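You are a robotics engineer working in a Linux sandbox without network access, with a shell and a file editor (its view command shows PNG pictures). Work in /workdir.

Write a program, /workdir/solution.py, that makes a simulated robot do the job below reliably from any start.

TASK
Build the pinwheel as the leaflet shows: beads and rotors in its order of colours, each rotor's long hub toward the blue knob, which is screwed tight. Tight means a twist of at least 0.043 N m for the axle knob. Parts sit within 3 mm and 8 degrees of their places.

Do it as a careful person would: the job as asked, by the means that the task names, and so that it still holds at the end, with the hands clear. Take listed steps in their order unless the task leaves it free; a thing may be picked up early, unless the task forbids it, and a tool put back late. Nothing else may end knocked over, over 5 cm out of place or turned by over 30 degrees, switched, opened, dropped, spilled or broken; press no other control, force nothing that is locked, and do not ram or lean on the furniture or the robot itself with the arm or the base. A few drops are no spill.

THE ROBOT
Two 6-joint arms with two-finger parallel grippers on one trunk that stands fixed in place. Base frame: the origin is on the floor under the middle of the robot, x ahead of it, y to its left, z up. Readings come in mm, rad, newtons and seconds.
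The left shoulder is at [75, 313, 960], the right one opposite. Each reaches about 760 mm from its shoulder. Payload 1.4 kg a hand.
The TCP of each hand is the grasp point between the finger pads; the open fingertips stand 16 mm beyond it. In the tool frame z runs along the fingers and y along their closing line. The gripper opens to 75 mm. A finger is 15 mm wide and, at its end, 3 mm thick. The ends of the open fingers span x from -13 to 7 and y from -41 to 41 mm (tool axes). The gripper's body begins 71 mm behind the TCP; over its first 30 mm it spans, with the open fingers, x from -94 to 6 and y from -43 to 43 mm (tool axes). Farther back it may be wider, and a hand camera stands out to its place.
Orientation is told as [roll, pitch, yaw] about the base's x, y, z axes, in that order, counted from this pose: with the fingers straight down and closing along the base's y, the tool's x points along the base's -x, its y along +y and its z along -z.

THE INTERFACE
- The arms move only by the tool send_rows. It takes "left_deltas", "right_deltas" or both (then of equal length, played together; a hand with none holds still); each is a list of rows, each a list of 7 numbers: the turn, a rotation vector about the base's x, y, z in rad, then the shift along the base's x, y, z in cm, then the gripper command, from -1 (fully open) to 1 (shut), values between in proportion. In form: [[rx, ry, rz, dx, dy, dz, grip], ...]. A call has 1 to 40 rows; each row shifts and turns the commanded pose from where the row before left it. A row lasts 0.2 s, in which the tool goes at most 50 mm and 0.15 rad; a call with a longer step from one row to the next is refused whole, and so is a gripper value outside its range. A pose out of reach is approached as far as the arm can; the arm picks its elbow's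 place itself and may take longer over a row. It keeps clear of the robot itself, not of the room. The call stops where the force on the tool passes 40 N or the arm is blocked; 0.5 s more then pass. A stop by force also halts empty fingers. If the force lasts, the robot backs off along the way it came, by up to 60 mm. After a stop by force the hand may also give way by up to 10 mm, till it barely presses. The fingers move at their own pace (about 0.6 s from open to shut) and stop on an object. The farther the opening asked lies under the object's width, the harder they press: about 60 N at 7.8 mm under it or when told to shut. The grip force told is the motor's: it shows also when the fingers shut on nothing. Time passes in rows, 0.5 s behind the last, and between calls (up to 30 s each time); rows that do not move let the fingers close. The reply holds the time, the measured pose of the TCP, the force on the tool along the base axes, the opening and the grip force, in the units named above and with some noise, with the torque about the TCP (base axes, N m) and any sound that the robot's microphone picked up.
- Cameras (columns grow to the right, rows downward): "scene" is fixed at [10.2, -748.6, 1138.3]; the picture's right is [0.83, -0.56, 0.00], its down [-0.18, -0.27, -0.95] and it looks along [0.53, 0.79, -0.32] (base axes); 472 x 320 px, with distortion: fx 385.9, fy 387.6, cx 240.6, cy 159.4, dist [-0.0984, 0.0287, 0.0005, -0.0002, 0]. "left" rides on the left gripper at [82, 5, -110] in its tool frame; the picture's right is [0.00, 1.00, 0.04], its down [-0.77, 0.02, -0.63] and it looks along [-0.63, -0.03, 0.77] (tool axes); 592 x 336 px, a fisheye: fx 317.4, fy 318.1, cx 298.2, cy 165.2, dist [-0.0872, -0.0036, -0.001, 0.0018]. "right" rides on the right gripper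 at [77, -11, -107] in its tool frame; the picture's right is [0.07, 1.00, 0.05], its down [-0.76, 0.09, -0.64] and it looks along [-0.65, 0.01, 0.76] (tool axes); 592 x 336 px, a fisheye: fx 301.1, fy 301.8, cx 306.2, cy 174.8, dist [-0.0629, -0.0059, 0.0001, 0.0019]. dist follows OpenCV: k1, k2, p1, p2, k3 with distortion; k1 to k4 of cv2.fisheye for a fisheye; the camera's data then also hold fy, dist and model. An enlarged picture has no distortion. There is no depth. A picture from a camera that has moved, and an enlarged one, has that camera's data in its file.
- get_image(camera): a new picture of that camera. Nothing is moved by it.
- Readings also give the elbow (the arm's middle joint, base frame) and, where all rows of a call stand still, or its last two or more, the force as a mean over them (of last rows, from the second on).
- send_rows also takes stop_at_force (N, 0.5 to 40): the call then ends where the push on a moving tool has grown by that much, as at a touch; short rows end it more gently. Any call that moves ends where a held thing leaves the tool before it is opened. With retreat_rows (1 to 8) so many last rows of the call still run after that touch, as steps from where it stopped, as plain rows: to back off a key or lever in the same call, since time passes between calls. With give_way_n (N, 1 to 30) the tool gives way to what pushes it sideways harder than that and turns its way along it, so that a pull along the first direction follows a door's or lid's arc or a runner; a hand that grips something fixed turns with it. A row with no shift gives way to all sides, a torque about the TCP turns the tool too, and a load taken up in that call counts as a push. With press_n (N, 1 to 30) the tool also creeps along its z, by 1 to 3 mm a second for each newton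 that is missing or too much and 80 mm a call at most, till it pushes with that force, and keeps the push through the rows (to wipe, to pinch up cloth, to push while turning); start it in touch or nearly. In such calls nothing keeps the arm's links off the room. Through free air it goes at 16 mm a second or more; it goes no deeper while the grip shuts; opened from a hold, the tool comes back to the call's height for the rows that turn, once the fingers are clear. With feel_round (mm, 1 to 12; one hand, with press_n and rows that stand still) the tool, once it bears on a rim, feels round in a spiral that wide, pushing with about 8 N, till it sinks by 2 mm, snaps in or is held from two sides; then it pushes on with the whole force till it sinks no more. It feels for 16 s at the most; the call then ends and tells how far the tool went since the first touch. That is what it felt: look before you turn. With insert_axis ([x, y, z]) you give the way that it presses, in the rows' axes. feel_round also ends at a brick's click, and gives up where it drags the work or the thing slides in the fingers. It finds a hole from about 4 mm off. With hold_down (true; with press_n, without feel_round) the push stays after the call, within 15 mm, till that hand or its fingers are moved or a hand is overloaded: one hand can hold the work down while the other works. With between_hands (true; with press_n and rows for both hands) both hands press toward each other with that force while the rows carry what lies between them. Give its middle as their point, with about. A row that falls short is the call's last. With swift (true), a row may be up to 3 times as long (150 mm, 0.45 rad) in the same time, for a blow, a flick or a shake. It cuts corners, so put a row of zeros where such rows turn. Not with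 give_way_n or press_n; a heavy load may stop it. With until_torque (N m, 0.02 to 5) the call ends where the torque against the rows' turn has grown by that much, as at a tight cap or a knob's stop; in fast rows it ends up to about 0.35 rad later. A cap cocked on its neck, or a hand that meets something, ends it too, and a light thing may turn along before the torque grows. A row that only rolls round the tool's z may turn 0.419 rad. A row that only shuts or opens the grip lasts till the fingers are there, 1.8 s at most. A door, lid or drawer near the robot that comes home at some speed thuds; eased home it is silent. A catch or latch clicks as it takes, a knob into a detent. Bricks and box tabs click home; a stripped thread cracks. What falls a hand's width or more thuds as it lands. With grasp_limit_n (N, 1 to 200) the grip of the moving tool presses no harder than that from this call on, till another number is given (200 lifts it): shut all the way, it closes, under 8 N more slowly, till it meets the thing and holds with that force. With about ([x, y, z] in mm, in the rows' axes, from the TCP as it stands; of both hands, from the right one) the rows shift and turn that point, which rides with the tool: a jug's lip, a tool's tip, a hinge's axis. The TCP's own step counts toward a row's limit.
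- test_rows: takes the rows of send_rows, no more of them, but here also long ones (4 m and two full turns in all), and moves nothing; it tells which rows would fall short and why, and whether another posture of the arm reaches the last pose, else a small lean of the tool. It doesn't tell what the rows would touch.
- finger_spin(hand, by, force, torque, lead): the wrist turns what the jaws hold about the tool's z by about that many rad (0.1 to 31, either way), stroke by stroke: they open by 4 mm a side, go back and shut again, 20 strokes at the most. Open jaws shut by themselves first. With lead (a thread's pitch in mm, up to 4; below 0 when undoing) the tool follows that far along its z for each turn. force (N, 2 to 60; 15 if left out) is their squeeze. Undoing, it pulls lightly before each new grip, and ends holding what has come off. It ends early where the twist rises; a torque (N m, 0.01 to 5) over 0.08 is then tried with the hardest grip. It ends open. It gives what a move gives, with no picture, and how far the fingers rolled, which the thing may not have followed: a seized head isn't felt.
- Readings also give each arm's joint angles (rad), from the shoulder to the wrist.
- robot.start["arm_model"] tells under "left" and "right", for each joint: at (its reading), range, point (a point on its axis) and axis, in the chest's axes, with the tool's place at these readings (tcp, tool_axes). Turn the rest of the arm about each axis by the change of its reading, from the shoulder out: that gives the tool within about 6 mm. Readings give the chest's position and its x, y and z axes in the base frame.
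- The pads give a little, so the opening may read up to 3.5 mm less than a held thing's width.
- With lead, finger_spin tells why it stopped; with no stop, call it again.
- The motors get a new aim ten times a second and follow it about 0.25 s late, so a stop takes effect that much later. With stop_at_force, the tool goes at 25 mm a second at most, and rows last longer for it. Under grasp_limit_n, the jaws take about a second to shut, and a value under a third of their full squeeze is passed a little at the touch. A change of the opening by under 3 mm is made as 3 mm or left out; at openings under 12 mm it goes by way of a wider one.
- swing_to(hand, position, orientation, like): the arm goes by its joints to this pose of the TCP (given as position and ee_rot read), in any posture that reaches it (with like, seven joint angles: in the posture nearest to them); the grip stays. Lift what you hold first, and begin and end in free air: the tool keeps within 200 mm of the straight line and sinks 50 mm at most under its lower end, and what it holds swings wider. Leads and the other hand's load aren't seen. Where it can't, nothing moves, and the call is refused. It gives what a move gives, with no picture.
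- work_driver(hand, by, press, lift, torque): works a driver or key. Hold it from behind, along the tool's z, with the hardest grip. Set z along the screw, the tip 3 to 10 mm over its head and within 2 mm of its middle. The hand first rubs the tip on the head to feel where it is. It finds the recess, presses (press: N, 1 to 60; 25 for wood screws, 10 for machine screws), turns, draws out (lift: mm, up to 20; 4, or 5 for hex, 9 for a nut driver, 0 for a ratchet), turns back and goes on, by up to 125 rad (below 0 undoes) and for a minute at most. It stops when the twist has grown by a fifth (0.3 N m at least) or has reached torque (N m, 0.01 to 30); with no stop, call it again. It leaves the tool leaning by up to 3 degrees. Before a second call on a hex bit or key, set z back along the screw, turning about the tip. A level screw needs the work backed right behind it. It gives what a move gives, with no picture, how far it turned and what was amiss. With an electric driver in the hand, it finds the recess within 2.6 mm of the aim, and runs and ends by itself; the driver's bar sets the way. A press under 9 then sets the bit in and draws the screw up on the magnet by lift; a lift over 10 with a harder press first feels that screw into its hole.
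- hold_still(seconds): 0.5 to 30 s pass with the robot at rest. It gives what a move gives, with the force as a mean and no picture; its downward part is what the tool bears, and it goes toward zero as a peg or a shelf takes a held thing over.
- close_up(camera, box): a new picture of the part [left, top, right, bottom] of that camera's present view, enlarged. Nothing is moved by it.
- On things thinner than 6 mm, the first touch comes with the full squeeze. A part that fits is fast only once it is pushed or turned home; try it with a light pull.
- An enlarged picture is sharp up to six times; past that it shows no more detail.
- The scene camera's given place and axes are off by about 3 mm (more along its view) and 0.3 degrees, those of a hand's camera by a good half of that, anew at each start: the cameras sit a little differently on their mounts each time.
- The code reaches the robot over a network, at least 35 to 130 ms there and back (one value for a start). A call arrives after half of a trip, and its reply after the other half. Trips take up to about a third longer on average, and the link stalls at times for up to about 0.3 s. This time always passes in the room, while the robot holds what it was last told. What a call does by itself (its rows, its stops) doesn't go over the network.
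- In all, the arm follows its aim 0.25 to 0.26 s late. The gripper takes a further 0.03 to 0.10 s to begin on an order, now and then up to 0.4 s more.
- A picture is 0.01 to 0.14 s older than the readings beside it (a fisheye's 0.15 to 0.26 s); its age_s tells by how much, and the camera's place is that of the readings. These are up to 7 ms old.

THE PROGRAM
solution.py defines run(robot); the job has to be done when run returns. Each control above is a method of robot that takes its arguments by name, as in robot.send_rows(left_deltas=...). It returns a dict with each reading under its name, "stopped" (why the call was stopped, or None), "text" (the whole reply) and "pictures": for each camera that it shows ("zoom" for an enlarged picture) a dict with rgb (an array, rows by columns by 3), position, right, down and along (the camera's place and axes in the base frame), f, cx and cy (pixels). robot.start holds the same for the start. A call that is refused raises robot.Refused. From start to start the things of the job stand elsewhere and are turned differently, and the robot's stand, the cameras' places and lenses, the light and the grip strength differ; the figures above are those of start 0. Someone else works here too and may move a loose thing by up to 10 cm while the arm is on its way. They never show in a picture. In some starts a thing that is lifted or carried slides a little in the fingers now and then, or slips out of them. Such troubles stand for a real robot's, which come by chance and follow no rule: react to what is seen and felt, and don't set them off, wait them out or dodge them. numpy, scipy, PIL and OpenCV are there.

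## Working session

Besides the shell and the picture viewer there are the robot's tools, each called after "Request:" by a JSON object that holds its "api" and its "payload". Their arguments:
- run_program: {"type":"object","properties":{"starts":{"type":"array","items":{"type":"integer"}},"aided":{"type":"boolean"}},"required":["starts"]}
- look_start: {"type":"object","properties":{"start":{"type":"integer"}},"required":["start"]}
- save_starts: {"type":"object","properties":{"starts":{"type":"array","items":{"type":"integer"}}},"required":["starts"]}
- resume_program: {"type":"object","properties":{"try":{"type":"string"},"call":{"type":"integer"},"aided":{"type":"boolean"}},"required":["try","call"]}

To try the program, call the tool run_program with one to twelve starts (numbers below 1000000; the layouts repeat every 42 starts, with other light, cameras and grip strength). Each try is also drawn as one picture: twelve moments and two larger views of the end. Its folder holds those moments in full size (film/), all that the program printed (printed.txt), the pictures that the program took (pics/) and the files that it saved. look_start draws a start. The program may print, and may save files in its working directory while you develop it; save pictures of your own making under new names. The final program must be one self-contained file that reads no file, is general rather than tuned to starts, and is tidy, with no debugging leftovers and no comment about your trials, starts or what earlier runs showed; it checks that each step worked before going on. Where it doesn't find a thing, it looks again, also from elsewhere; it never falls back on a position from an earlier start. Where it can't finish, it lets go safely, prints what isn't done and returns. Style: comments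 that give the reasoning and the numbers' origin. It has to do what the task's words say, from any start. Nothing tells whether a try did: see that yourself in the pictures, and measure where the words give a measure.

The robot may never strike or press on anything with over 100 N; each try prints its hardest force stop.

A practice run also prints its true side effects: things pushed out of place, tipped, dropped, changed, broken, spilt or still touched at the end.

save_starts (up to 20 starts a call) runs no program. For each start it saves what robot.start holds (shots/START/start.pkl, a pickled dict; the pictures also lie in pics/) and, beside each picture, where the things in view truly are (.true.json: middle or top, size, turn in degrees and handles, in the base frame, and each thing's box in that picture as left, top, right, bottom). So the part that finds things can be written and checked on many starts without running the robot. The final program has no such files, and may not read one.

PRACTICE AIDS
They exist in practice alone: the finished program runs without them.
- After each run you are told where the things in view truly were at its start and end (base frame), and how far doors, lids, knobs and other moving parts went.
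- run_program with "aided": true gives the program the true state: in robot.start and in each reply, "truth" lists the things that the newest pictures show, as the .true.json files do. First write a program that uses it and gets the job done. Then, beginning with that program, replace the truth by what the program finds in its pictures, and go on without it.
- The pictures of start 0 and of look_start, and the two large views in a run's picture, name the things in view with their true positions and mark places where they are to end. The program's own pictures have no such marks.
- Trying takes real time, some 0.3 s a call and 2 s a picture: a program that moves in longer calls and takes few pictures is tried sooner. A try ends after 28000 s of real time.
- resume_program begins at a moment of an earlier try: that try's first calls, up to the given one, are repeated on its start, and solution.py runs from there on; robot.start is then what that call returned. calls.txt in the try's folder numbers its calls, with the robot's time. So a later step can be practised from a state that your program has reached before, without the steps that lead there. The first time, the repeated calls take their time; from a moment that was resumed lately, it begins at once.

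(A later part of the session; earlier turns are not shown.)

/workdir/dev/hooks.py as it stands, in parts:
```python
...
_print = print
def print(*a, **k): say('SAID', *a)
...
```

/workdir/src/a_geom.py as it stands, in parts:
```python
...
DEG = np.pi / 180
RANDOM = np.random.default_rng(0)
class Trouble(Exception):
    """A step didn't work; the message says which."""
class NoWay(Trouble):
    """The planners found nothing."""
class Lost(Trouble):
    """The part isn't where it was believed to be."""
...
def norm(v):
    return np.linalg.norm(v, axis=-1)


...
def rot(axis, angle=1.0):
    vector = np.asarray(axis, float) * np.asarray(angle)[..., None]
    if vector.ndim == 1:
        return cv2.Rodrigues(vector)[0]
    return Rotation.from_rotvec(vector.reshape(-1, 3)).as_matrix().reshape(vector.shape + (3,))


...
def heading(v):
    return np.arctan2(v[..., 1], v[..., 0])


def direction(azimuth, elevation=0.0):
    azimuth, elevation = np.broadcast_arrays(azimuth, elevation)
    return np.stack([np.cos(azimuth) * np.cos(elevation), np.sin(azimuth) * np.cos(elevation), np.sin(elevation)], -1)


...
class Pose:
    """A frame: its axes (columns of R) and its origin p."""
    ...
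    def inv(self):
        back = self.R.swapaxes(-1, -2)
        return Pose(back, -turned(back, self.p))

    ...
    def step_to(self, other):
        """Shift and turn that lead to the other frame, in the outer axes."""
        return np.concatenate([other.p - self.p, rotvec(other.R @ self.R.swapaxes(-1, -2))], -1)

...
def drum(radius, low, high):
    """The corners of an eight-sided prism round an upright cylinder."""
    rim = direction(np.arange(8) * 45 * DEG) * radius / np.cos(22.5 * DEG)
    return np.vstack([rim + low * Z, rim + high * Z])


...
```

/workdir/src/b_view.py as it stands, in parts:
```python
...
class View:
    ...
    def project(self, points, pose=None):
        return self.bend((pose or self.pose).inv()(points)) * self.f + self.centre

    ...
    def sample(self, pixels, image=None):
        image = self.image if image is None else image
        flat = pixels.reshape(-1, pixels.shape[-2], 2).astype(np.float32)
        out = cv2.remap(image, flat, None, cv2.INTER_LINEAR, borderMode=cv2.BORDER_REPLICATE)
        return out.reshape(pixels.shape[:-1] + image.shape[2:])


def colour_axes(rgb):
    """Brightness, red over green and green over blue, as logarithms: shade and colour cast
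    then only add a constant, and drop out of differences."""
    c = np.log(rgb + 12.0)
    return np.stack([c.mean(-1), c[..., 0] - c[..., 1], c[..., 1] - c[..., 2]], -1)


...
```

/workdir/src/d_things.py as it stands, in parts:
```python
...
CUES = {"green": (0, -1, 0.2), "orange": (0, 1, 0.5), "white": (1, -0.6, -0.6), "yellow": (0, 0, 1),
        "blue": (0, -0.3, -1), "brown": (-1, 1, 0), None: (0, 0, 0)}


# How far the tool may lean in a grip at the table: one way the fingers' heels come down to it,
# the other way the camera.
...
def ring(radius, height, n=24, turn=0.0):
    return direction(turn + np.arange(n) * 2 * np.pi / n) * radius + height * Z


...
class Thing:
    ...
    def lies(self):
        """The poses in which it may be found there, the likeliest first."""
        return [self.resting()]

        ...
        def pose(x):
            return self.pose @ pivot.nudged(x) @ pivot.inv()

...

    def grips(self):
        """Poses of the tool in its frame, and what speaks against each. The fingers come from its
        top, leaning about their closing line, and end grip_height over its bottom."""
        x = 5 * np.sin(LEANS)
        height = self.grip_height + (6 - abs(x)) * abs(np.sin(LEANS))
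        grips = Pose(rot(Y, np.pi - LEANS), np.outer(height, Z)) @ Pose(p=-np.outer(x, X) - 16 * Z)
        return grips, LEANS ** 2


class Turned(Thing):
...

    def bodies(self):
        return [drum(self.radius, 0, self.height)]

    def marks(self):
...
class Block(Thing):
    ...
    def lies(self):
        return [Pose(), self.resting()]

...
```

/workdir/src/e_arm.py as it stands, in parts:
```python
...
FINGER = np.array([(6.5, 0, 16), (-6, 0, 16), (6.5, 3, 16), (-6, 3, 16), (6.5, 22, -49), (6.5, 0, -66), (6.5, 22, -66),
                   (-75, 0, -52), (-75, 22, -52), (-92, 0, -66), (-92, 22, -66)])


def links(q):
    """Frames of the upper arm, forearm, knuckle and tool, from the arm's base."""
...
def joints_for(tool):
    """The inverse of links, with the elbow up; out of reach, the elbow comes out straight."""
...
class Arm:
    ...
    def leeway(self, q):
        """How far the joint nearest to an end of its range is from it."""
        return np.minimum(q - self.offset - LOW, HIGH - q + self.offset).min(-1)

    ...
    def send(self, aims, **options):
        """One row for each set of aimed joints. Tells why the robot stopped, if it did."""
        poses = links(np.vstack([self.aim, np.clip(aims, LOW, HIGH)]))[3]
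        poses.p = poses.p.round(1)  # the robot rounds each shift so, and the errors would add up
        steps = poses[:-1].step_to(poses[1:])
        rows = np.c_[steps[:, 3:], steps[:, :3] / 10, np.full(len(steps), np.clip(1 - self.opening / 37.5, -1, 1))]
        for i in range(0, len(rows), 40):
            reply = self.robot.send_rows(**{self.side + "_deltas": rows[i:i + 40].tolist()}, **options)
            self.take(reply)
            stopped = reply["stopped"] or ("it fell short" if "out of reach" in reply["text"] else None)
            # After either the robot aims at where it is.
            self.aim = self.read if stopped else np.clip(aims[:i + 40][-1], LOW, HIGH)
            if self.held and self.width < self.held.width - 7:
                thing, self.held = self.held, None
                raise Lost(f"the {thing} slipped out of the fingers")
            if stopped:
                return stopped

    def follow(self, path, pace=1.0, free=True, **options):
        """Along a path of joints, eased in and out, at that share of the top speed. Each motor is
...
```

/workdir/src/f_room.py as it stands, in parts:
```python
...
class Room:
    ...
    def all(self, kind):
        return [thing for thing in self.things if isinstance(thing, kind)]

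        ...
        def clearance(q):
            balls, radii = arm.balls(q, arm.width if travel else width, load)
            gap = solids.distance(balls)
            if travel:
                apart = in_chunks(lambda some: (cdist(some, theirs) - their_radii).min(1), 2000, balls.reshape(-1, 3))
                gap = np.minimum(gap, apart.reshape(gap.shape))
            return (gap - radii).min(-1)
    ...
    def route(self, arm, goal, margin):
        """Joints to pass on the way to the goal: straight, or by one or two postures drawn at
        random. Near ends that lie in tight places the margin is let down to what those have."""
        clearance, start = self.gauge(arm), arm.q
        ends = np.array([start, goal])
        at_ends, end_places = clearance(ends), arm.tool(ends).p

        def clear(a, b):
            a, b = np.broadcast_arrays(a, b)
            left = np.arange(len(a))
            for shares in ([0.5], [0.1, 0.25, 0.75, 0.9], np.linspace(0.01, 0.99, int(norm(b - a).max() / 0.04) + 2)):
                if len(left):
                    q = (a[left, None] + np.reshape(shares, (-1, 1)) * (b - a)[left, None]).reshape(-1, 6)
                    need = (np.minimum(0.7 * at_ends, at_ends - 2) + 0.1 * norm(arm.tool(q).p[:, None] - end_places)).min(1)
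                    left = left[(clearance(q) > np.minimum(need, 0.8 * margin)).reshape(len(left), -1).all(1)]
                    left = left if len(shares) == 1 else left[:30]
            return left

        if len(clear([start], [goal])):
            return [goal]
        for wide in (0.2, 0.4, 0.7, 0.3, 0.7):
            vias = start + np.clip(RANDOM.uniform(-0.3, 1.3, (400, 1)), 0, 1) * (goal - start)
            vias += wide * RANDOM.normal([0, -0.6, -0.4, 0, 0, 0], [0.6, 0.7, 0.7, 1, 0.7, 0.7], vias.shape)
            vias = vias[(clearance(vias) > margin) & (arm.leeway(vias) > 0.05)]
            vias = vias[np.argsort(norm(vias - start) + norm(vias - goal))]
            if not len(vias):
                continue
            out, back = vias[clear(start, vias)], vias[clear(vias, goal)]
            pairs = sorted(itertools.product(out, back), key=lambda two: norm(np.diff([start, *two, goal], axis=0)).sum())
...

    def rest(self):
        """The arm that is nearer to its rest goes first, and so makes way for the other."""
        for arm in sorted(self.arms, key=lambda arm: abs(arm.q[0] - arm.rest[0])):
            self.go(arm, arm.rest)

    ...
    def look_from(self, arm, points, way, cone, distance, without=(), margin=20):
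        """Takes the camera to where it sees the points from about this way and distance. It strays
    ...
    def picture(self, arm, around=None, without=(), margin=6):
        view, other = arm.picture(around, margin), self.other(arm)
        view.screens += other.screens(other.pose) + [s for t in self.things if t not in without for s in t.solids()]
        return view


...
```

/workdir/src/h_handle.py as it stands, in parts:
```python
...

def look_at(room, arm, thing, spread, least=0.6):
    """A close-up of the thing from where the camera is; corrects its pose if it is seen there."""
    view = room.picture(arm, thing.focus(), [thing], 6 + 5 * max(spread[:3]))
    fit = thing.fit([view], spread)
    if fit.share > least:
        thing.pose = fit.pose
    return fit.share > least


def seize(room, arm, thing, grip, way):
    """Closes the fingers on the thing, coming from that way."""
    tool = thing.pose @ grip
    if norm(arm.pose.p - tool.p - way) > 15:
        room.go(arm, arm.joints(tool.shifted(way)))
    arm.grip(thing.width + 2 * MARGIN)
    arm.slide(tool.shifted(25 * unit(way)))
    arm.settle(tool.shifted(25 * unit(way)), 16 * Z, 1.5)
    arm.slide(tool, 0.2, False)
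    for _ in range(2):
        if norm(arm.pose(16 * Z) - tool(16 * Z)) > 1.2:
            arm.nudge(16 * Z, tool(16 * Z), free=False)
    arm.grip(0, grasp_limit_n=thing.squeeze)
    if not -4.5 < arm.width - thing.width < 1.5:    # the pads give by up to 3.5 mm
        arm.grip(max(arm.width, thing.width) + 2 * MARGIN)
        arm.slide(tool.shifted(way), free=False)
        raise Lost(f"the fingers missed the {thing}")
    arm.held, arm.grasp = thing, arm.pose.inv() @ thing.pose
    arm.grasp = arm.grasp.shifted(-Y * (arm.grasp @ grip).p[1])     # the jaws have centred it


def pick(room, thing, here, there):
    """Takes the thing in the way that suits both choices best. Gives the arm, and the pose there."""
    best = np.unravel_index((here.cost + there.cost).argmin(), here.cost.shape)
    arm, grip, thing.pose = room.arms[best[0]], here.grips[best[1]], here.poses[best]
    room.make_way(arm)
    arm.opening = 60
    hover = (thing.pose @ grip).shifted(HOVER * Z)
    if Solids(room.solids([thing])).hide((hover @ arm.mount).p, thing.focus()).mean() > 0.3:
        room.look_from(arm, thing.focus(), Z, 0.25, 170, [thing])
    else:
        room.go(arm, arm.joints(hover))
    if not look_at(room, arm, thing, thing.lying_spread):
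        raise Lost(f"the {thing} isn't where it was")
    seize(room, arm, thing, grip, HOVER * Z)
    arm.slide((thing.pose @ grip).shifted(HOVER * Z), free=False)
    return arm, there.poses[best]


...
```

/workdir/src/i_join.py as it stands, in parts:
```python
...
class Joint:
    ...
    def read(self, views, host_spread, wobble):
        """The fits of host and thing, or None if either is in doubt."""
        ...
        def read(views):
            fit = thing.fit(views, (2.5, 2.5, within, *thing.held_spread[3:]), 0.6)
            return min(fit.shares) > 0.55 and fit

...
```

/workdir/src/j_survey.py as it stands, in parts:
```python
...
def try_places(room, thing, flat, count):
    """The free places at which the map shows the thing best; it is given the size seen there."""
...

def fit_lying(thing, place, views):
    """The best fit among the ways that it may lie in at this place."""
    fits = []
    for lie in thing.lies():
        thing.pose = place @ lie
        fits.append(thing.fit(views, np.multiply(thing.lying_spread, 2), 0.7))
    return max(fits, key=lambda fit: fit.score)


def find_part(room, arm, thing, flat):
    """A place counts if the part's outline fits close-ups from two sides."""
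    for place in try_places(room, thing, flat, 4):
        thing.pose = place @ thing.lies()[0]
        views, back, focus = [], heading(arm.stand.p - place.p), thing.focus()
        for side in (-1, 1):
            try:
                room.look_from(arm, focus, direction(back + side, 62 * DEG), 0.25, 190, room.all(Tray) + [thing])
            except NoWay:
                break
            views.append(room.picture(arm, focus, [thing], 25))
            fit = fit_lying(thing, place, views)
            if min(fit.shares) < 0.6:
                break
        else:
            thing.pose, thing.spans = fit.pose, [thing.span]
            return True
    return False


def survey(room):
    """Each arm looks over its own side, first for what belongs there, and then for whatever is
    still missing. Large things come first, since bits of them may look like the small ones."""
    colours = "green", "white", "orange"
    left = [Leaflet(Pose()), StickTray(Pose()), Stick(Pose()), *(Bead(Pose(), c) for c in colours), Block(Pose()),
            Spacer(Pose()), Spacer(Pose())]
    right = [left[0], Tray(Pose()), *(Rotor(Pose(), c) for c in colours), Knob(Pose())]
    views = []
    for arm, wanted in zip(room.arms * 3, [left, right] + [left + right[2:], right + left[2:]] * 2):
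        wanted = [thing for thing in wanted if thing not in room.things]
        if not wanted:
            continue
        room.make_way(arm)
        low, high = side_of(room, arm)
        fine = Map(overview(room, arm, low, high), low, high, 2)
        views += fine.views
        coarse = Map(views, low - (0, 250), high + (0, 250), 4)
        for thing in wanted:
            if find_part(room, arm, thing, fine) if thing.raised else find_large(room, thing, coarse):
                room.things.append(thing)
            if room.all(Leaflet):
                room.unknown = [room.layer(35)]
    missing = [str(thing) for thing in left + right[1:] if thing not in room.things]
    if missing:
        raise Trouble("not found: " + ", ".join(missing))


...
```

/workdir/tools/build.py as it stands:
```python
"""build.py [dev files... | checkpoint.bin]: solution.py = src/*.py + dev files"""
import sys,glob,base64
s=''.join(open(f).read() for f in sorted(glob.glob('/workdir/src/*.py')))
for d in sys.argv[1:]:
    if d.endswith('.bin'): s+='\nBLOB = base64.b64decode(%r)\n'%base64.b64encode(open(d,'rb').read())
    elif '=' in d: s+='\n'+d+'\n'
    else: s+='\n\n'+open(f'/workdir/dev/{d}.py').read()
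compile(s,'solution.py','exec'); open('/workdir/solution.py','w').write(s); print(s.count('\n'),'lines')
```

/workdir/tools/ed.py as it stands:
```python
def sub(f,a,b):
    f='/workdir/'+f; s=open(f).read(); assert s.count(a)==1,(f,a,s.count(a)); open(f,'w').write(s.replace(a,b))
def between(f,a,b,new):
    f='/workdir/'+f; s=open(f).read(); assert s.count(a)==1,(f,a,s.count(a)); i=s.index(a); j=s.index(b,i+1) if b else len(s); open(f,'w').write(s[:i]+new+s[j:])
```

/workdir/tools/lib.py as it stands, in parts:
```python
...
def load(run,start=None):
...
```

```bash
cd /workdir && cat runs/042_start8/log.txt | cut -c1-170 | sed -n '8,60p'; grep -h "SAID\|STOPPED\|TEXT" runs/042_start*/log.txt | cut -c12-130 | sort | uniq -c | sort -rn | head -30
```

```text
[211  510] [None, 'green', 'white', 'orange', 'brown', 'yellow', 'orange', 'white', 'green', 'yellow', 'blue']
[211  510] CHECKPOINT s0
[219  530] picked wooden stick right [12.1  0.  79.8] [-0.9 -0.   0.3] w 10.8 11.9 cost 1.9
[232  556] picked wooden stick right [12.1  0.  88.3] [-1.  -0.  -0.2] w 10.9 11.9 cost 1.7
[240  575]   measured host [-0.2 -0.1  0.1] [-0.  -0.1 -0.1] grasp [-1.1  0.9 -2. ] [1.8 0.2 0.3]
[249  585]   glance [-1.1  0.5 -1.2] believed [-0.9 -0.8 -1.4]
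[260  603]   push 2:73.5 3:73.6 4:73.6 5:73.4 6:73.1 7:72.7 8:72.5 9:72.4 10:71.4 0:71.4
[267  616]   measured host [ 0.2  0.8 -0.6] [0.  0.  0.1] grasp [ 2.8 -2.2 -0.6] [-0.1  0.5 -0.6]
[275  624]   glance [-0.9 -0.8 -0.5] believed [-0.2  0.5 -2.7]
[275  624]      stir
[278  632]   glance [ 0.8  0.  -4.5] believed [-0.2  1.5 -4.4]
[295  659]   push 2:68.4 3:67.3 4:65.3 4:65.0 5:63.8 6:63.4 7:62.1 8:60.9 9:57.9 9:55.6 9:53.8 9:49.7 9:48.7 10:47.5 11:46.8 0:47.7
[301  672]   inspected wooden stick True [  0.4   1.  -24.9] want 24.4
[301  672] CHECKPOINT s1
[309  690] picked green bead left [-3.1 -0.  23.1] [ 0.3 -0.  -0.9] w 30.7 33.8 cost 1.0
[321  718] picked green bead right [-4.8 -0.  22.8] [ 0.6 -0.  -0.8] w 32.8 33.8 cost 2.2
[330  743]   measured host [ 1.6 -0.6  0.2] [-0.   0.1 -0.4] grasp [-5.6 -1.5  0.5] [ 0.3 -0.3 -0.2]
[339  752]   glance [-1.6  0.  -3.4] believed [ 0.2  0.9 -3. ]
[342  757]   glance [ -1.    0.2 -15.7] believed [  0.8   2.2 -14.9]
[345  771] TEXT heard: thud
[350  785]   inspected green bead True [   0.1    0.4 -164. ] want 164.5
[350  785] CHECKPOINT s2
[361  804] picked white bead left [-1.7  0.  23.5] [ 0.2  0.  -1. ] w 32.8 33.8 cost 1.1
[375  839] picked white bead right [-4.5  0.  25.6] [ 0.6  0.  -0.8] w 32.8 33.8 cost 2.2
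[384  863]   measured host [-1.9  1.7  0.8] [-0.2 -0.2  1. ] grasp [-6.3 -0.  -2.2] [-0.1 -0.7  0.1]
[393  872]   glance [-0.8 -2.4 -2.6] believed [ 1.1  0.3 -1.8]
[396  877]   glance [ -0.9  -0.2 -16.4] believed [ -0.9   0.8 -15.7]
[404  905]   inspected white bead True [   1.    -0.  -134.8] want 134.7
[404  905] CHECKPOINT s3
[411  920] picked orange bead right [-8.1  0.  23.6] [ 0.8  0.  -0.7] w 32.3 33.8 cost 5.1
[419  940]   measured host [ 0.8 -1.  -0.2] [ 0.1  0.2 -1. ] grasp [-1.7  0.  -0.1] [-0.1 -0.4  0.1]
[427  948]   glance [-1.8 -0.8 -4.4] believed [ 0.2 -0.2 -3.4]
[430  952]   glance [ -1.8   0.3 -15.8] believed [ -0.    0.4 -13.7]
[438  979]   inspected orange bead True [  -0.4   -0.  -106. ] want 104.8
[438  979] CHECKPOINT s4
[446  997] picked brown block right [ 8.1  0.  22.3] [-0.7  0.  -0.7] w 25.1 25.9 cost 2.7
[457 1023]   measured host [ 0.3  0.5 -0.1] [-0.1 -0.3  0.2] grasp [ 0.3 -0.9 -1. ] [-0.2 -1.5  0.7]
[467 1034]   glance [-1.1 -0.7 -2.2] believed [-1.   0.7 -2.2]
[477 1052]   push 2:30.0 2:26.9 2:25.3 2:24.2 3:20.5 3:19.6 4:19.3 5:19.6 0:20.9
[483 1064]   inspected brown block True [  1.7   0.5 -18.7] want 18.6
[483 1064] CHECKPOINT s5
[490 1078] picked yellow spacer right [-5.  -0.  17.8] [ 0.6 -0.  -0.8] w 14.8 15.9 cost 2.7
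[501 1103]   measured host [1.9 0.3 0.4] [-0.1 -0.3  1.3] grasp [ 2.4  0.6 -1.6] [ 0.3 -0.  -0.2]
[510 1113]   glance [-1.4  2.  -1.4] believed [-1.8 -0.1 -2.9]
[510 1113]      stir
[513 1121]   glance [-0.5  2.3 -4.3] believed [ 0.1 -0.3 -3.6]
[516 1125]   glance [  0.3   2.  -10.6] believed [  1.8   2.  -14.7]
[516 1125]      stir
[519 1134]   glance [ -1.1   2.2 -15.5] believed [  0.1   1.9 -14.9]
[527 1158]   inspected yellow spacer True [  1.3   1.9 -82.1] want 83.0
[527 1158] CHECKPOINT s6
[534 1175] picked orange rotor right [ 4.1  0.  30. ] [-0.3  0.  -0.9] w 18.9 19.9 cost 2.0
[543 1197]   measured host [-0.5 -0.8 -0.2] [ 0.1  0.5 -0.4] grasp [-0.1 -1.3 -0.8] [ 0.1 -0.2  0. ]
     63 TEXT stops so far: 2
     54 TEXT stops so far: 4, the hardest at 40 N
     39 TEXT stops so far: 1
     30 TEXT stops so far: 3
     10 TEXT stops so far: 5, the hardest at 42 N
     10 TEXT left hand out of reach, approached as far as the arm can: row 1 (row 1: joint 4 at its end (1 is at the shoulder);
      3 STOPPED stopped in row 2 (left hand): the arm was blocked; the commanded pose is now the measured one
      1 TEXT heard: thud
      1 STOPPED stopped in row 7 (right hand): the torque grew by the amount asked; the commanded pose is now the measured one
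      1 STOPPED stopped in row 5 (left hand): the force on the tool passed its limit at 40 N (the readings are from after the s
      1 STOPPED stopped in row 4 (right hand): the torque grew by the amount asked; the commanded pose is now the measured one
      1 STOPPED stopped in row 2 (left hand): the force on the tool passed its limit at 42 N (the readings are from after the s
      1 SAID the yellow spacer isn't where it was; starting that step afresh
      1 SAID the yellow spacer doesn't go onto the brown block; starting that step afresh
      1 SAID the wooden stick doesn't go onto the brown foot; starting that step afresh
      1 SAID <run_path>.Trouble: the left arm was stopped: it fell short
      1 SAID <run_path>.Trouble: not found: white bead
```

```bash
cd /workdir && grep -l "yellow spacer doesn't" runs/042_start*/log.txt; grep -l "fell short" runs/042_start*/log.txt; grep -v "stops so far" runs/042_start8/log.txt | awk '/CHECKPOINT s9/{p=1} p' | cut -c1-140 | head -64
```

```text
runs/042_start5/log.txt
runs/042_start10/log.txt
[650 1430] CHECKPOINT s9
[657 1446] picked yellow spacer right [-4.8 -0.  18.1] [ 0.5  0.  -0.9] w 14.6 15.9 cost 3.3
[665 1466]   measured host [ 1.2 -1.2 -0.4] [0.2 0.3 0.1] grasp [-2.1  1.1 -1.4] [-0. -0.  0.]
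[679 1482]   glance [-0.6  1.1 -3.5] believed [ 0.6  2.6 -2.9]
[682 1486]   glance None believed [  0.6   1.9 -14.9]
[682 1486]      stir
[685 1495]   glance None believed [  0.7   3.5 -14.8]
[692 1508]   measured host [-0.3 -0.1  0.3] [ 0.1  0.2 -0.1] grasp [ 2.1 -0.6 -1. ] [-0.   0.6  0. ]
[700 1516]   glance [-1.7  0.4 -4.5] believed [-1.1  1.2 -3.3]
[703 1520]   glance None believed [  1.1   2.6 -14.4]
[703 1520]      stir
[706 1528]   glance None believed [  1.    4.1 -14.3]
[713 1539]   measured host [ 0.8 -0.5  0.4] [-0.   0.3 -0.2] grasp [ 0.5 -2.2 -0.1] [ 0.3 -0.1 -0.2]
[721 1548]   glance [0.5 2.9 0.7] believed [-1.8  2.  -4.3]
[721 1548]      stir
[724 1556]   glance [ 3.8  0.3 -3. ] believed [-0.9  1.  -4. ]
[727 1560]   glance [ 2.7  1.5 -9.7] believed [  1.1   2.4 -14. ]
[727 1560]      stir
[730 1568]   glance None believed [  1.1   5.4 -14.5]
[737 1579]   measured host [ 0.1  0.2 -0.7] [ 0.3 -0.1  0.1] grasp [0.4 2.  0.7] [-0.3  0.2  0.2]
[745 1588]   glance [-1.3  0.9 -2.4] believed [-1.2  1.9 -3.8]
[748 1591]   glance None believed [ -0.2  -0.  -14.6]
[748 1591]      stir
[751 1600]   glance None believed [  0.2   2.3 -14.5]
[758 1616]   measured host [ 0.  -0.8 -0.2] [-0.2 -0.   0.1] grasp [ 0.3 -0.7 -1.1] [ 0.1  0.2 -0. ]
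[772 1634]   glance [ 0.8  1.6 -2.7] believed [-0.4  1.2 -3.5]
[775 1638]   glance [  0.5   2.8 -12.7] believed [  0.4   0.8 -14.5]
[794 1685]   inspected yellow spacer True [  0.9  -0.4 -17.8] want 17.1
[794 1685] CHECKPOINT s10
[803 1707] picked blue knob right [-2.7  0.  19.3] [ 0.3 -0.  -0.9] w 25.1 25.9 cost 2.2
[811 1727]   measured host [1.3 1.  0.1] [0.3 0.1 0.4] grasp [-1.  -0.3  0.6] [ 2.3 -1.5 -0.9]
[831 1768]   measured host [-2.5  0.6  0.5] [-0.3 -0.1 -0.4] grasp [ 1.2 -1.4 -0.1] [-0.1 -0.   0. ]
[847 1814]   stroke 0 114 d 3.0 M 59 w 25.1
[851 1836]   stroke 0 114 d 3.3 M 12 w 25.3
[855 1856]   stroke 0 114 d 3.6 M 57 w 25.1
[859 1876]   stroke 0 114 d 4.0 M 30 w 25.3
[863 1897]   stroke 0 114 d 4.3 M 0 w 25.2
[867 1918]   stroke 0 114 d 4.6 M -14 w 25.2
[871 1939]   stroke 0 114 d 4.9 M 25 w 25.3
[875 1962]   stroke 0 114 d 5.2 M 6 w 25.1
[879 1982]   stroke 0 114 d 5.5 M 8 w 25.5
[883 2003]   stroke 0 114 d 5.9 M 8 w 24.9
[887 2022]   stroke 0 114 d 6.2 M 10 w 25.5
[891 2044]   stroke 0 114 d 6.5 M -9 w 25.2
[895 2064]   stroke 0 115 d 6.8 M 21 w 25.3
[899 2084]   stroke 0 114 d 7.1 M 35 w 25.3
[903 2106]   stroke 0 114 d 7.5 M 15 w 25.1
[907 2128]   stroke 0 114 d 7.8 M 22 w 25.5
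[911 2141] STOPPED stopped in row 7 (right hand): the torque grew by the amount asked; the commanded pose is now the measured one
[911 2141]   stroke 0 19 d 8.1 M -41 w 25.1
[915 2148] STOPPED stopped in row 4 (right hand): the torque grew by the amount asked; the commanded pose is now the measured one
[915 2148]   stroke 0 0 d 8.2 M -96 w 25.5
[921 2157]   inspected blue knob True [ 0.6 -0.1 -8.2] want 9.7
[922 2164] DONE
```

```bash
cd /workdir && python - <<'E'
exec(open('tools/ed.py').read())
# colour check
sub('src/d_things.py','''        "blue": (0, -0.3, -1), "brown": (-1, 1, 0), None: (0, 0, 0)}

''','''        "blue": (0, -0.3, -1), "brown": (-1, 1, 0), None: (0, 0, 0)}
# The last two of those axes for each plastic at its palest. Glare makes orange as good as yellow.
TINTS = {"green": (-0.35, 0.4), "orange": (0.2, 0.5), "yellow": (0.2, 0.5), "white": (0, 0.08), "blue": (0, -0.4)}
''')
sub('src/d_things.py','''    def grips(self):
        """Poses of the tool in its frame, and''','''    def is_seen(self, fit, views):
        """Where it lies, the thing itself gives shares of 0.7 to 1, and anything else under 0.5."""
        return min(fit.shares) > 0.6

    def grips(self):
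        """Poses of the tool in its frame, and''')
sub('src/d_things.py','''    def bodies(self):
        return [drum(self.radius, 0, self.height)]
''','''    def is_seen(self, fit, views):
        """Parts of one shape differ in their colour only."""
        top = fit.pose(ring(0.75 * self.radius, self.height) * self.scale)
        tint = np.median([colour_axes(view.sample(view.project(top))) for view in views], (0, 1))[1:]
        return super().is_seen(fit, views) and min(TINTS.values(), key=lambda t: norm(t - tint)) == TINTS[self.colour]

    def bodies(self):
        return [drum(self.radius, 0, self.height)]
''')
between('src/h_handle.py','def look_at(','def seize','''def look_at(room, arm, thing):
    """Corrects the thing's pose by a close-up from where the camera is."""
    views = [room.picture(arm, thing.focus(), [thing], 18)]
    fit = thing.fit(views, thing.lying_spread)
    if not thing.is_seen(fit, views):
        raise Lost(f"the {thing} isn't where it was")
    thing.pose = fit.pose


''')
sub('src/h_handle.py','''    if not look_at(room, arm, thing, thing.lying_spread):
        raise Lost(f"the {thing} isn't where it was")
''','''    look_at(room, arm, thing)
''')
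between('src/j_survey.py','def fit_lying','def survey','''def fit_lying(thing, place, views):
    """The best fit among the ways that it may lie in at this place, and the place that this implies."""
    fits = []
    for lie in thing.lies():
        thing.pose = place @ lie
        fits.append((thing.fit(views, np.multiply(thing.lying_spread, 2), 0.7), lie))
    fit, lie = max(fits, key=lambda pair: pair[0].score)
    found = fit.pose @ lie.inv()
    return fit, Pose(rot(Z, heading(found.x)), [*found.p[:2], place.p[2]])


def find_part(room, arm, thing, flat):
    """A place counts if the part's outline fits close-ups from two sides."""
    for place in try_places(room, thing, flat, 4):
        thing.pose = place @ thing.lies()[0]
        views, back, focus = [], heading(arm.stand.p - place.p), thing.focus()
        for side in (-1, 1):
            try:
                room.look_from(arm, focus, direction(back + side, 62 * DEG), 0.25, 190, room.all(Tray) + [thing])
            except NoWay:
                break
            views.append(room.picture(arm, focus, [thing], 25))
            fit, place = fit_lying(thing, place, views)
            if not thing.is_seen(fit, views):
                break
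        else:
            thing.pose, thing.spans = fit.pose, [thing.span]
            return True
    return False


''')
# planner: trees from both ends
sub('src/f_room.py','''        """Joints to pass on the way to the goal: straight, or by one or two postures drawn at
        random. Near ends that lie in tight places the margin is let down to what those have."""''','''        """Joints to pass on the way to the goal: straight, or by postures drawn at random. Near
        ends that lie in tight places the margin is let down to what those have."""''')
between('src/f_room.py','        for wide in (0.2','    def rest(self)','''        out, back = trees = [[start]], [[goal]]     # clear paths from either end
        for wide in (0.25, 0.4, 0.7, 0.3, 0.7, 0.5, 0.7):
            vias = start + np.clip(RANDOM.uniform(-0.3, 1.3, (400, 1)), 0, 1) * (goal - start)
            vias += wide * RANDOM.normal([0, -0.6, -0.4, 0, 0, 0], [0.6, 0.7, 0.7, 1, 0.7, 0.7], vias.shape)
            vias = vias[(clearance(vias) > margin) & (arm.leeway(vias) > 0.05)]
            vias = vias[np.argsort(norm(vias - start) + norm(vias - goal))]
            for tree in trees if len(vias) else ():
                tips = np.array([path[-1] for path in tree])
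                nearest = (cdist(vias, tips) + [length(path) / 2 for path in tree]).argmin(1)
                tree += [tree[nearest[i]] + [vias[i]] for i in clear(tips[nearest], vias)]
            pairs = sorted(itertools.product(out, back), key=lambda two: norm(two[0][-1] - two[1][-1]))[:900]
            pairs.sort(key=lambda two: length(two[0] + two[1][::-1]))
            for i in clear([a[-1] for a, _ in pairs], [b[-1] for _, b in pairs]):
                return pairs[i][0][1:] + pairs[i][1][::-1]
        raise NoWay(f"no clear way for the {arm.side} arm")

    def go(self, arm, goal, margin=20):
        """A joint that has been pushed to the end of its range makes the first rows fall short."""
        for _ in range(3):
            stopped = np.abs(goal - arm.q).max() > 0.03 and arm.follow(self.route(arm, goal, margin), 0.8 if arm.held else 1.0)
            if stopped != FELL_SHORT:
                break
        if stopped:
            raise Trouble(f"the {arm.side} arm was stopped: {stopped}")

''')
sub('src/f_room.py','''        if len(clear([start], [goal])):''','''        def length(path):
            return norm(np.diff(path, axis=0)).sum()

        if len(clear([start], [goal])):''')
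sub('src/e_arm.py','("it fell short" if','(FELL_SHORT if')
sub('src/e_arm.py','''(-92, 0, -66), (-92, 22, -66)])
''','''(-92, 0, -66), (-92, 22, -66)])

FELL_SHORT = "it fell short"
''')
E
grep -v "stops so far" runs/042_start10/log.txt | tail -42 | cut -c1-210; grep -v "stops so far" runs/042_start5/log.txt | awk '/CHECKPOINT s9/{p=1} p' | cut -c1-140 | head -24
```

```text
[459  818] TEXT left hand out of reach, approached as far as the arm can: row 1 (row 1: joint 4 at its end (1 is at the shoulder); short by 10.0 mm and 0.052 rad)
[460  818] TEXT left hand out of reach, approached as far as the arm can: row 1 (row 1: joint 4 at its end (1 is at the shoulder); short by 11.0 mm and 0.052 rad)
[461  819] TEXT left hand out of reach, approached as far as the arm can: row 1 (row 1: joint 4 at its end (1 is at the shoulder); short by 10.0 mm and 0.052 rad)
[462  820] TEXT left hand out of reach, approached as far as the arm can: row 1 (row 1: joint 4 at its end (1 is at the shoulder); short by 10.0 mm and 0.052 rad)
[463  821] TEXT left hand out of reach, approached as far as the arm can: row 1 (row 1: joint 4 at its end (1 is at the shoulder); short by 10.0 mm and 0.052 rad)
[464  822] TEXT left hand out of reach, approached as far as the arm can: row 1 (row 1: joint 4 at its end (1 is at the shoulder); short by 11.0 mm and 0.052 rad)
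[465  822] TEXT left hand out of reach, approached as far as the arm can: row 1 (row 1: joint 4 at its end (1 is at the shoulder); short by 10.0 mm and 0.052 rad)
[465  822] SAID the wooden stick doesn't go onto the brown foot; starting that step afresh
[466  825] TEXT left hand out of reach, approached as far as the arm can: row 1 (row 1: joint 4 at its end (1 is at the shoulder); short by 9.0 mm and 0.052 rad)
[466  825] Traceback (most recent call last):
  File "solution.py", line 1970, in mount
    return join(room, thing, host, depth * Thing.scale, spins or thing.spins())
  File "solution.py", line 1962, in join
    if not (joint.screw if isinstance(thing, Knob) else joint.thread if isinstance(thing, Turned) else joint.press)(depth):
           ~~~~~~~~~~~~~~~~~~~~~~~~~~~~~~~~~~~~~~~~~~~~~~~~~~~~~~~~~~~~~~~~~~~~~~~~~~~~~~~~~~~~~~~~~~~~~~~~~~~~~~~~^^^^^^^
  File "solution.py", line 1696, in press
    self.enter(0.6, go_on)
    ~~~~~~~~~~^^^^^^^^^^^^
  File "solution.py", line 1632, in enter
    raise Trouble(f"the {self.thing} doesn't go onto the {self.host}")
<run_path>.Trouble: the wooden stick doesn't go onto the brown foot

During handling of the above exception, another exception occurred:

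Traceback (most recent call last):
  File "solution.py", line 2130, in run
    mount(room, thing, host, depth, axle_spin(room, thing, host) if isinstance(thing, Block) else None)
    ~~~~~^^^^^^^^^^^^^^^^^^^^^^^^^^^^^^^^^^^^^^^^^^^^^^^^^^^^^^^^^^^^^^^^^^^^^^^^^^^^^^^^^^^^^^^^^^^^^^
  File "solution.py", line 1977, in mount
    set_down(room, holders[0])
    ~~~~~~~~^^^^^^^^^^^^^^^^^^
  File "solution.py", line 1954, in set_down
    put(room, arm, spots[cost.argmin()])
    ~~~^^^^^^^^^^^^^^^^^^^^^^^^^^^^^^^^^
  File "solution.py", line 1469, in put
    room.go(arm, arm.joints(tool.shifted(HOVER * Z)))
    ~~~~~~~^^^^^^^^^^^^^^^^^^^^^^^^^^^^^^^^^^^^^^^^^^
  File "solution.py", line 1141, in go
    raise Trouble(f"the {arm.side} arm was stopped: {stopped}")
<run_path>.Trouble: the left arm was stopped: it fell short

[466  825] SAID <run_path>.Trouble: the left arm was stopped: it fell short
[630 1355] CHECKPOINT s9
[632 1362] SAID the yellow spacer isn't where it was; starting that step afresh
[653 1416] picked yellow spacer left [-6.9 -0.  17. ] [ 0.7 -0.  -0.7] w 13.3 15.2 cost 1.5
[665 1449] picked yellow spacer right [ 2.7  0.  17.7] [-0.2  0.  -1. ] w 13.3 15.2 cost 3.0
[673 1470]   measured host [ 0.1 -0.4 -0.3] [ 0.2 -0.1 -0.1] grasp [ 1.  -0.8 -1.2] [0.3 0.4 0.1]
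[681 1478]   glance None believed [ 1.4  0.4 -4. ]
[681 1478]      stir
[684 1486]   glance [ 0.3 -0.3 -5.5] believed [ 0.3 -1.2 -5.6]
[687 1489]   glance None believed [ -0.5  -0.5 -14.3]
[687 1489]      stir
[690 1497]   glance None believed [ -0.9  -2.4 -15.8]
[697 1509]   measured host [ 1.  -0.3 -0.6] [ 0.4 -0.3  0.3] grasp [-1.5  1.3  0.1] [-0.5 -0.3 -0.1]
[705 1517]   glance [-2.3 -1.  -3.9] believed [-0.1 -0.2 -3.1]
[708 1521]   glance [ -2.   -3.7 -10. ] believed [  0.5  -2.  -15.2]
[708 1521]      stir
[711 1529]   glance None believed [  0.4  -2.5 -16.9]
[718 1541]   measured host [ 0.5 -0.8  0.6] [-0.2  0.3 -0.2] grasp [0.1 0.3 0.4] [-0.1  0.1 -0. ]
[726 1549]   glance [ 2.1  2.6 -2.4] believed [ 2.7 -1.2 -4.2]
[729 1553]   glance None believed [ -1.2   1.  -14.9]
[729 1553]      stir
[732 1561]   glance None believed [ -1.8  -0.7 -15.8]
[739 1574]   measured host [ 0.4 -0.3 -0.2] [0.1 0.5 0. ] grasp [ 0.2 -0.5 -0.2] [-0.  0. -0.]
[747 1582]   glance [-2.2  1.9 -3.4] believed [-0.1  1.3 -3.2]
[750 1585]   glance None believed [ -0.9  -0.9 -14.9]
```

```bash
cd /workdir && grep -n "out of reach" runs/042_start10/log.txt | head -3 | cut -c1-60; python - <<'E'
import pickle,numpy as np
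np.set_printoptions(precision=1,suppress=True,linewidth=200)
L=pickle.load(open('/workdir/runs/042_start10/log.pkl','rb'))
for n,side,st,aim,read,w in L['wrench']:
    if 451<=n<=466: print(n,side[0],int(st),np.degrees(aim),np.degrees(read),w)
E
```

```text
166:[390  699] TEXT left hand out of reach, approached as fa
225:[458  817] TEXT left hand out of reach, approached as fa
228:[459  818] TEXT left hand out of reach, approached as fa
451 l 0 [-32.2  48.2 133.  -86.3 -33.9  -4.4] [-31.9  48.7 132.4 -96.4 -33.7  -5.7] [-3.7  5.2 28.3  3.8  1.9  0.2]
452 l 0 [-32.2  48.3 133.  -85.  -34.   -4.4] [-31.9  48.7 132.4 -96.3 -33.8  -5.8] [-3.2  4.4 29.1  3.5  1.8  0.2]
453 l 0 [-32.1  48.4 133.1 -83.7 -34.1  -4.4] [-31.9  48.7 132.4 -96.2 -33.7  -5.8] [-3.   4.4 27.1  3.5  1.6  0. ]
454 l 0 [-32.2  48.5 133.2 -82.4 -34.1  -4.4] [-32.   48.7 132.4 -95.9 -33.7  -5.8] [-2.4  4.  29.1  3.6  1.7 -0. ]
455 l 0 [-32.2  48.7 133.2 -81.2 -34.1  -4.4] [-32.   48.9 132.4 -95.6 -33.8  -5.8] [-2.7  3.8 29.6  3.3  1.6  0.1]
456 l 0 [-32.2  49.3 133.  -81.6 -34.1  -4.4] [-31.9  49.3 132.2 -95.5 -33.8  -5.8] [-2.7  4.8 31.9  3.9  1.8  0. ]
457 l 1 [-31.9  46.1 132.1 -91.6 -33.9  -4.7] [-31.9  46.1 132.1 -91.6 -33.9  -4.7] [ 1.5 -2.2 -0.9 -0.2 -0.2  0. ]
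458 l 1 [-31.8  46.1 132.  -91.6 -33.9  -4.5] [-31.8  46.1 132.  -91.6 -33.9  -4.5] [ 2.2 -1.7 -1.4 -0.2 -0.1  0.1]
459 l 1 [-31.9  46.  132.1 -91.5 -33.8  -4.4] [-31.9  46.  132.1 -91.5 -33.8  -4.4] [ 1.9 -0.9 -1.8 -0.3 -0.1  0. ]
460 l 1 [-31.9  46.  132.1 -91.5 -33.8  -4.4] [-31.9  46.  132.1 -91.5 -33.8  -4.4] [ 1.8 -1.8 -2.2 -0.3 -0.2 -0. ]
461 l 1 [-31.9  46.  132.1 -91.5 -33.8  -4.4] [-31.9  46.  132.1 -91.5 -33.8  -4.4] [ 1.3 -2.2 -1.5 -0.2 -0.2 -0. ]
462 l 1 [-31.9  46.  132.1 -91.5 -33.8  -4.4] [-31.9  46.  132.1 -91.5 -33.8  -4.4] [ 1.6 -2.3 -2.1 -0.3 -0.2  0. ]
463 l 1 [-31.9  46.  132.1 -91.5 -33.8  -4.4] [-31.9  46.  132.1 -91.5 -33.8  -4.4] [ 1.5 -1.8 -1.1 -0.3 -0.2  0. ]
464 l 1 [-31.8  46.  132.  -91.5 -33.9  -4.4] [-31.8  46.  132.  -91.5 -33.9  -4.4] [ 2.1 -2.4 -2.1 -0.3 -0.1  0. ]
465 l 1 [-31.9  46.  132.1 -91.5 -33.8  -4.4] [-31.9  46.  132.1 -91.5 -33.8  -4.4] [ 1.9 -1.9 -2.2 -0.3 -0.2  0. ]
466 l 1 [-31.8  46.1 132.  -91.5 -33.9  -4.4] [-31.8  46.1 132.  -91.5 -33.9  -4.4] [ 1.7 -2.4 -1.6 -0.3 -0.1  0. ]
```

```bash
cd /workdir && grep -n "np.vstack(\[self.aim" runs/042_start10/solution.py; sed -n '1,12p' runs/042_start8/printed.txt | cut -c1-200
```

```text
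932:        poses = links(np.vstack([self.aim, np.clip(aims, LOW, HIGH)]))[3]
[922 2164] DONE
```

```bash
cd /workdir && cat > dev/p2.py <<'E'
def run(robot):
    st = robot.start
    def rd(r): return np.round(np.degrees(r['left_joint angles']), 1)
    def aim(r): return joints_for(Pose(p=(60, 300, 919)).inv() @ Pose(Rotation.from_euler("xyz", r["left_ee_rot"]).as_matrix() @ rot(Y, np.pi), r["left_position"]))
    r = st; _print(rd(r), aim(r) / DEG)
    for d in ([3.6, 5, 7], [1, 2, 3, 4, 5, 6, 7], [7, 10]):
        a = aim(r); P = links(np.array([a] + [a + np.array([0, -0.6, 0, 1, 0, 0]) * x * DEG for x in d]))[3]; s = P[:-1].step_to(P[1:])
        r = robot.send_rows(left_deltas=np.c_[s[:, 3:], s[:, :3] / 10, np.full(len(s), 0.3)].tolist())
        _print(d, rd(r), aim(r) / DEG, r['stopped'], [l for l in r['text'].split('\n') if 'reach' in l or 'joints' in l])
E
python tools/build.py hooks p2
```

```text
2136 lines
```

Request:
{"api": "resume_program", "payload": {"try": "042_start10", "call": 457}}

```text
start 10: the program ran to its end; ended at 821 s after 3 calls; force stops 1, the hardest at 40 N; side effects: the hand isn't clear of pinwheel stick; picture: runs/044_start10/film.png
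truly, at the start (base frame, mm): pinwheel foot middle [465.0, -66.0, 763.0], turned -148.0 degrees; square stick middle [401.0, 138.0, 764.0], turned -71.0 degrees; axle block middle [385.0, 205.0, 766.0], turned -71.0 degrees; pinwheel rotor middle [508.0, -251.0, 764.0], turned -41.0 degrees; large bead middle [495.0, 400.0, 762.0], turned 50.0 degrees; pinwheel rotor middle [407.0, -419.0, 764.0], turned 152.0 degrees; large bead middle [373.0, 281.0, 766.0], turned 140.0 degrees; pinwheel rotor middle [366.0, -309.0, 765.0], turned -43.0 degrees; large bead middle [316.0, 401.0, 762.0], turned 54.0 degrees; axle spacer middle [244.0, 237.0, 756.0], turned 156.0 degrees; axle spacer middle [269.0, 160.0, 756.0], turned 2.0 degrees; axle knob middle [658.0, -280.0, 754.0], turned -131.0 degrees; stick parts tray middle [370.0, 228.0, 756.0], turned -71.0 degrees; rotor tray middle [478.0, -320.0, 754.0], turned -78.0 degrees; pinwheel leaflet middle [720.0, 64.0, 879.0], turned -80.0 degrees
truly, at the end (base frame, mm): pinwheel foot middle [464.0, -65.0, 763.0], turned -148.0 degrees; square stick middle [451.0, -61.0, 867.0], turned -148.0 degrees; axle block middle [385.0, 205.0, 766.0], turned -71.0 degrees; pinwheel rotor middle [508.0, -251.0, 764.0], turned -41.0 degrees; large bead middle [495.0, 400.0, 762.0], turned 50.0 degrees; pinwheel rotor middle [407.0, -419.0, 764.0], turned 152.0 degrees; pinwheel rotor middle [366.0, -309.0, 765.0], turned -43.0 degrees; axle spacer middle [244.0, 237.0, 756.0], turned 156.0 degrees; axle spacer middle [269.0, 160.0, 756.0], turned 2.0 degrees; axle knob middle [658.0, -280.0, 754.0], turned -131.0 degrees; rotor tray middle [478.0, -320.0, 754.0], turned -78.0 degrees; pinwheel leaflet middle [720.0, 64.0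, 879.0], turned -80.0 degrees; stick parts tray middle [370.0, 228.0, 756.0], turned -71.0 degrees
[ 32.4  46.8   0.  129.8 -92.5  54.3  -1. ] [-32.4  46.8 129.9 -92.5 -35.7   1. ]
[3.6, 5, 7] [ 32.4  46.8   0.  129.9 -89.6  54.3  -1. ] [-32.4  46.8 129.9 -89.7 -35.7   1. ] None ['left hand out of reach, approached as far as the arm can: row 1 (row 1: joint 4 at its end (1 is at the shoulder); short by 5.0 mm and 0.017 rad)', "left joints allow a turn about the tool's z of: [0.0, 0.0]"]
[1, 2, 3, 4, 5, 6, 7] [ 32.4  46.8   0.  129.9 -89.6  54.3  -1. ] [-32.4  46.8 129.9 -89.5 -35.7   1. ] None ["left joints allow a turn about the tool's z of: [0.0, 0.0]"]
[7, 10] [ 32.3  44.5   0.  130.4 -87.4  54.3   0.3] [-32.3  44.5 130.3 -87.3 -35.7  -0.3] None ["left joints allow a turn about the tool's z of: [0.349, -1.571]"]
```

```bash
cd /workdir && cat > dev/p2.py <<'E'
def run(robot):
    st = robot.start
    def rd(r): return np.round(np.degrees(r['left_joint angles']), 1)
    def aim(r): return joints_for(Pose(p=(60, 300, 919)).inv() @ Pose(Rotation.from_euler("xyz", r["left_ee_rot"]).as_matrix() @ rot(Y, np.pi), r["left_position"]))
    r = st; _print(rd(r), aim(r) / DEG, r['stopped'], r['left_wrist_force'])
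    for d in ([0], [5.5], [1, 2, 3, 4, 5, 6, 7], [1, 2, 3], [1, 2, 3]):
        a = aim(r); P = links(np.array([a] + [a + np.array([0, -0.6, 0, 1, 0, 0]) * x * DEG for x in d]))[3]; s = P[:-1].step_to(P[1:])
        r = robot.send_rows(left_deltas=np.c_[s[:, 3:], s[:, :3] / 10, np.full(len(s), 0.3)].tolist())
        _print(d, s.sum(0), r['time_s'], rd(r), r['left_position'], r['left_wrist_force'], r['stopped'], [l for l in r['text'].split('\n') if not l.startswith(('left_', 'right', 'chest', 'time'))])
E
python tools/build.py hooks p2
```

```text
2136 lines
```

Request:
{"api": "resume_program", "payload": {"try": "042_start10", "call": 457}}

```text
start 10: the program ran to its end; ended at 824 s after 5 calls; force stops 0; side effects: the hand isn't clear of pinwheel stick; picture: runs/045_start10/film.png
truly, at the start (base frame, mm): pinwheel foot middle [465.0, -66.0, 763.0], turned -148.0 degrees; square stick middle [401.0, 138.0, 764.0], turned -71.0 degrees; axle block middle [385.0, 205.0, 766.0], turned -71.0 degrees; pinwheel rotor middle [508.0, -251.0, 764.0], turned -41.0 degrees; large bead middle [495.0, 400.0, 762.0], turned 50.0 degrees; pinwheel rotor middle [407.0, -419.0, 764.0], turned 152.0 degrees; large bead middle [373.0, 281.0, 766.0], turned 140.0 degrees; pinwheel rotor middle [366.0, -309.0, 765.0], turned -43.0 degrees; large bead middle [316.0, 401.0, 762.0], turned 54.0 degrees; axle spacer middle [244.0, 237.0, 756.0], turned 156.0 degrees; axle spacer middle [269.0, 160.0, 756.0], turned 2.0 degrees; axle knob middle [658.0, -280.0, 754.0], turned -131.0 degrees; stick parts tray middle [370.0, 228.0, 756.0], turned -71.0 degrees; rotor tray middle [478.0, -320.0, 754.0], turned -78.0 degrees; pinwheel leaflet middle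 [720.0, 64.0, 879.0], turned -80.0 degrees
truly, at the end (base frame, mm): pinwheel foot middle [464.0, -65.0, 763.0], turned -148.0 degrees; square stick middle [451.0, -61.0, 867.0], turned -148.0 degrees; axle block middle [385.0, 205.0, 766.0], turned -71.0 degrees; pinwheel rotor middle [508.0, -251.0, 764.0], turned -41.0 degrees; large bead middle [495.0, 400.0, 762.0], turned 50.0 degrees; pinwheel rotor middle [407.0, -419.0, 764.0], turned 152.0 degrees; pinwheel rotor middle [366.0, -309.0, 765.0], turned -43.0 degrees; axle spacer middle [244.0, 237.0, 756.0], turned 156.0 degrees; axle spacer middle [269.0, 160.0, 756.0], turned 2.0 degrees; axle knob middle [658.0, -280.0, 754.0], turned -131.0 degrees; rotor tray middle [478.0, -320.0, 754.0], turned -78.0 degrees; pinwheel leaflet middle [720.0, 64.0, 879.0], turned -80.0 degrees; stick parts tray middle [370.0, 228.0, 756.0], turned -71.0 degrees
[ 32.4  46.8   0.  129.8 -92.5  54.3  -1. ] [-32.4  46.8 129.9 -92.5 -35.7   1. ] None [2.2, -1.6, 0.9]
[0] [0. 0. 0. 0. 0. 0.] 818.5 [ 32.4  46.8   0.  129.9 -89.6  54.3  -1. ] [428.7, -48.0, 865.9] [1.0, 0.1, 1.2] None ["left joints allow a turn about the tool's z of: [0.0, 0.0]", 'stops so far: 4, the hardest at 40 N']
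[5.5] [ 1.3 -0.8  7.4  0.   0.  -0. ] 819.3 [ 32.4  46.8   0.  129.9 -89.6  54.3  -1. ] [428.7, -48.0, 865.9] [-0.5, -1.3, 0.8] None ['left hand out of reach, approached as far as the arm can: row 1 (row 1: joint 4 at its end (1 is at the shoulder); short by 8.0 mm and 0.035 rad)', "left joints allow a turn about the tool's z of: [0.0, 0.0]", 'stops so far: 4, the hardest at 40 N']
[1, 2, 3, 4, 5, 6, 7] [ 1.5 -1.   9.4  0.   0.   0. ] 821.3 [ 32.4  46.8   0.  129.9 -89.6  54.3  -1. ] [428.7, -48.0, 865.9] [0.9, 0.2, 0.9] None ["left joints allow a turn about the tool's z of: [0.0, 0.0]", 'stops so far: 4, the hardest at 40 N']
[1, 2, 3] [ 0.9 -0.5  4.   0.   0.   0. ] 822.5 [ 32.4  46.8   0.  129.9 -89.6  54.3  -1. ] [428.7, -48.0, 865.9] [0.3, 0.0, 0.6] None ["left joints allow a turn about the tool's z of: [0.0, 0.0]", 'stops so far: 4, the hardest at 40 N']
[1, 2, 3] [ 0.9 -0.5  4.   0.   0.   0. ] 823.7 [ 32.4  46.8   0.  129.9 -89.6  54.3  -1. ] [428.7, -48.0, 865.9] [-0.1, -0.2, 0.8] None ["left joints allow a turn about the tool's z of: [0.0, 0.0]", 'stops so far: 4, the hardest at 40 N']
```

```bash
cd /workdir && cat > dev/p2.py <<'E'
def run(robot):
    st = robot.start
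    def rd(r): return np.round(np.degrees(r['left_joint angles']), 1)
    def aim(r): return joints_for(Pose(p=(60, 300, 919)).inv() @ Pose(Rotation.from_euler("xyz", r["left_ee_rot"]).as_matrix() @ rot(Y, np.pi), r["left_position"]))
    r = st
    for d, w in (([0], [0, 0, 0, 0, 0, 0]), ([2, 4, 6], [0, -1, 0, 1, 0, 0]), ([2], [0, 0, 0, 1, 0, 0]), ([4], [0, 0, 0, 1, 0, 0]), ([6], [0, -0.5, 0, 1, 0, 0])):
        a = aim(r); P = links(np.array([a] + [a + np.array(w) * x * DEG for x in d]))[3]; s = P[:-1].step_to(P[1:])
        r = robot.send_rows(left_deltas=np.c_[s[:, 3:], s[:, :3] / 10, np.full(len(s), 0.3)].tolist())
        _print(d, s.sum(0), r['time_s'], rd(r), r['left_position'], [l[:20] + l[-40:] for l in r['text'].split('\n') if 'reach' in l])
E
python tools/build.py hooks p2
```

```text
2136 lines
```

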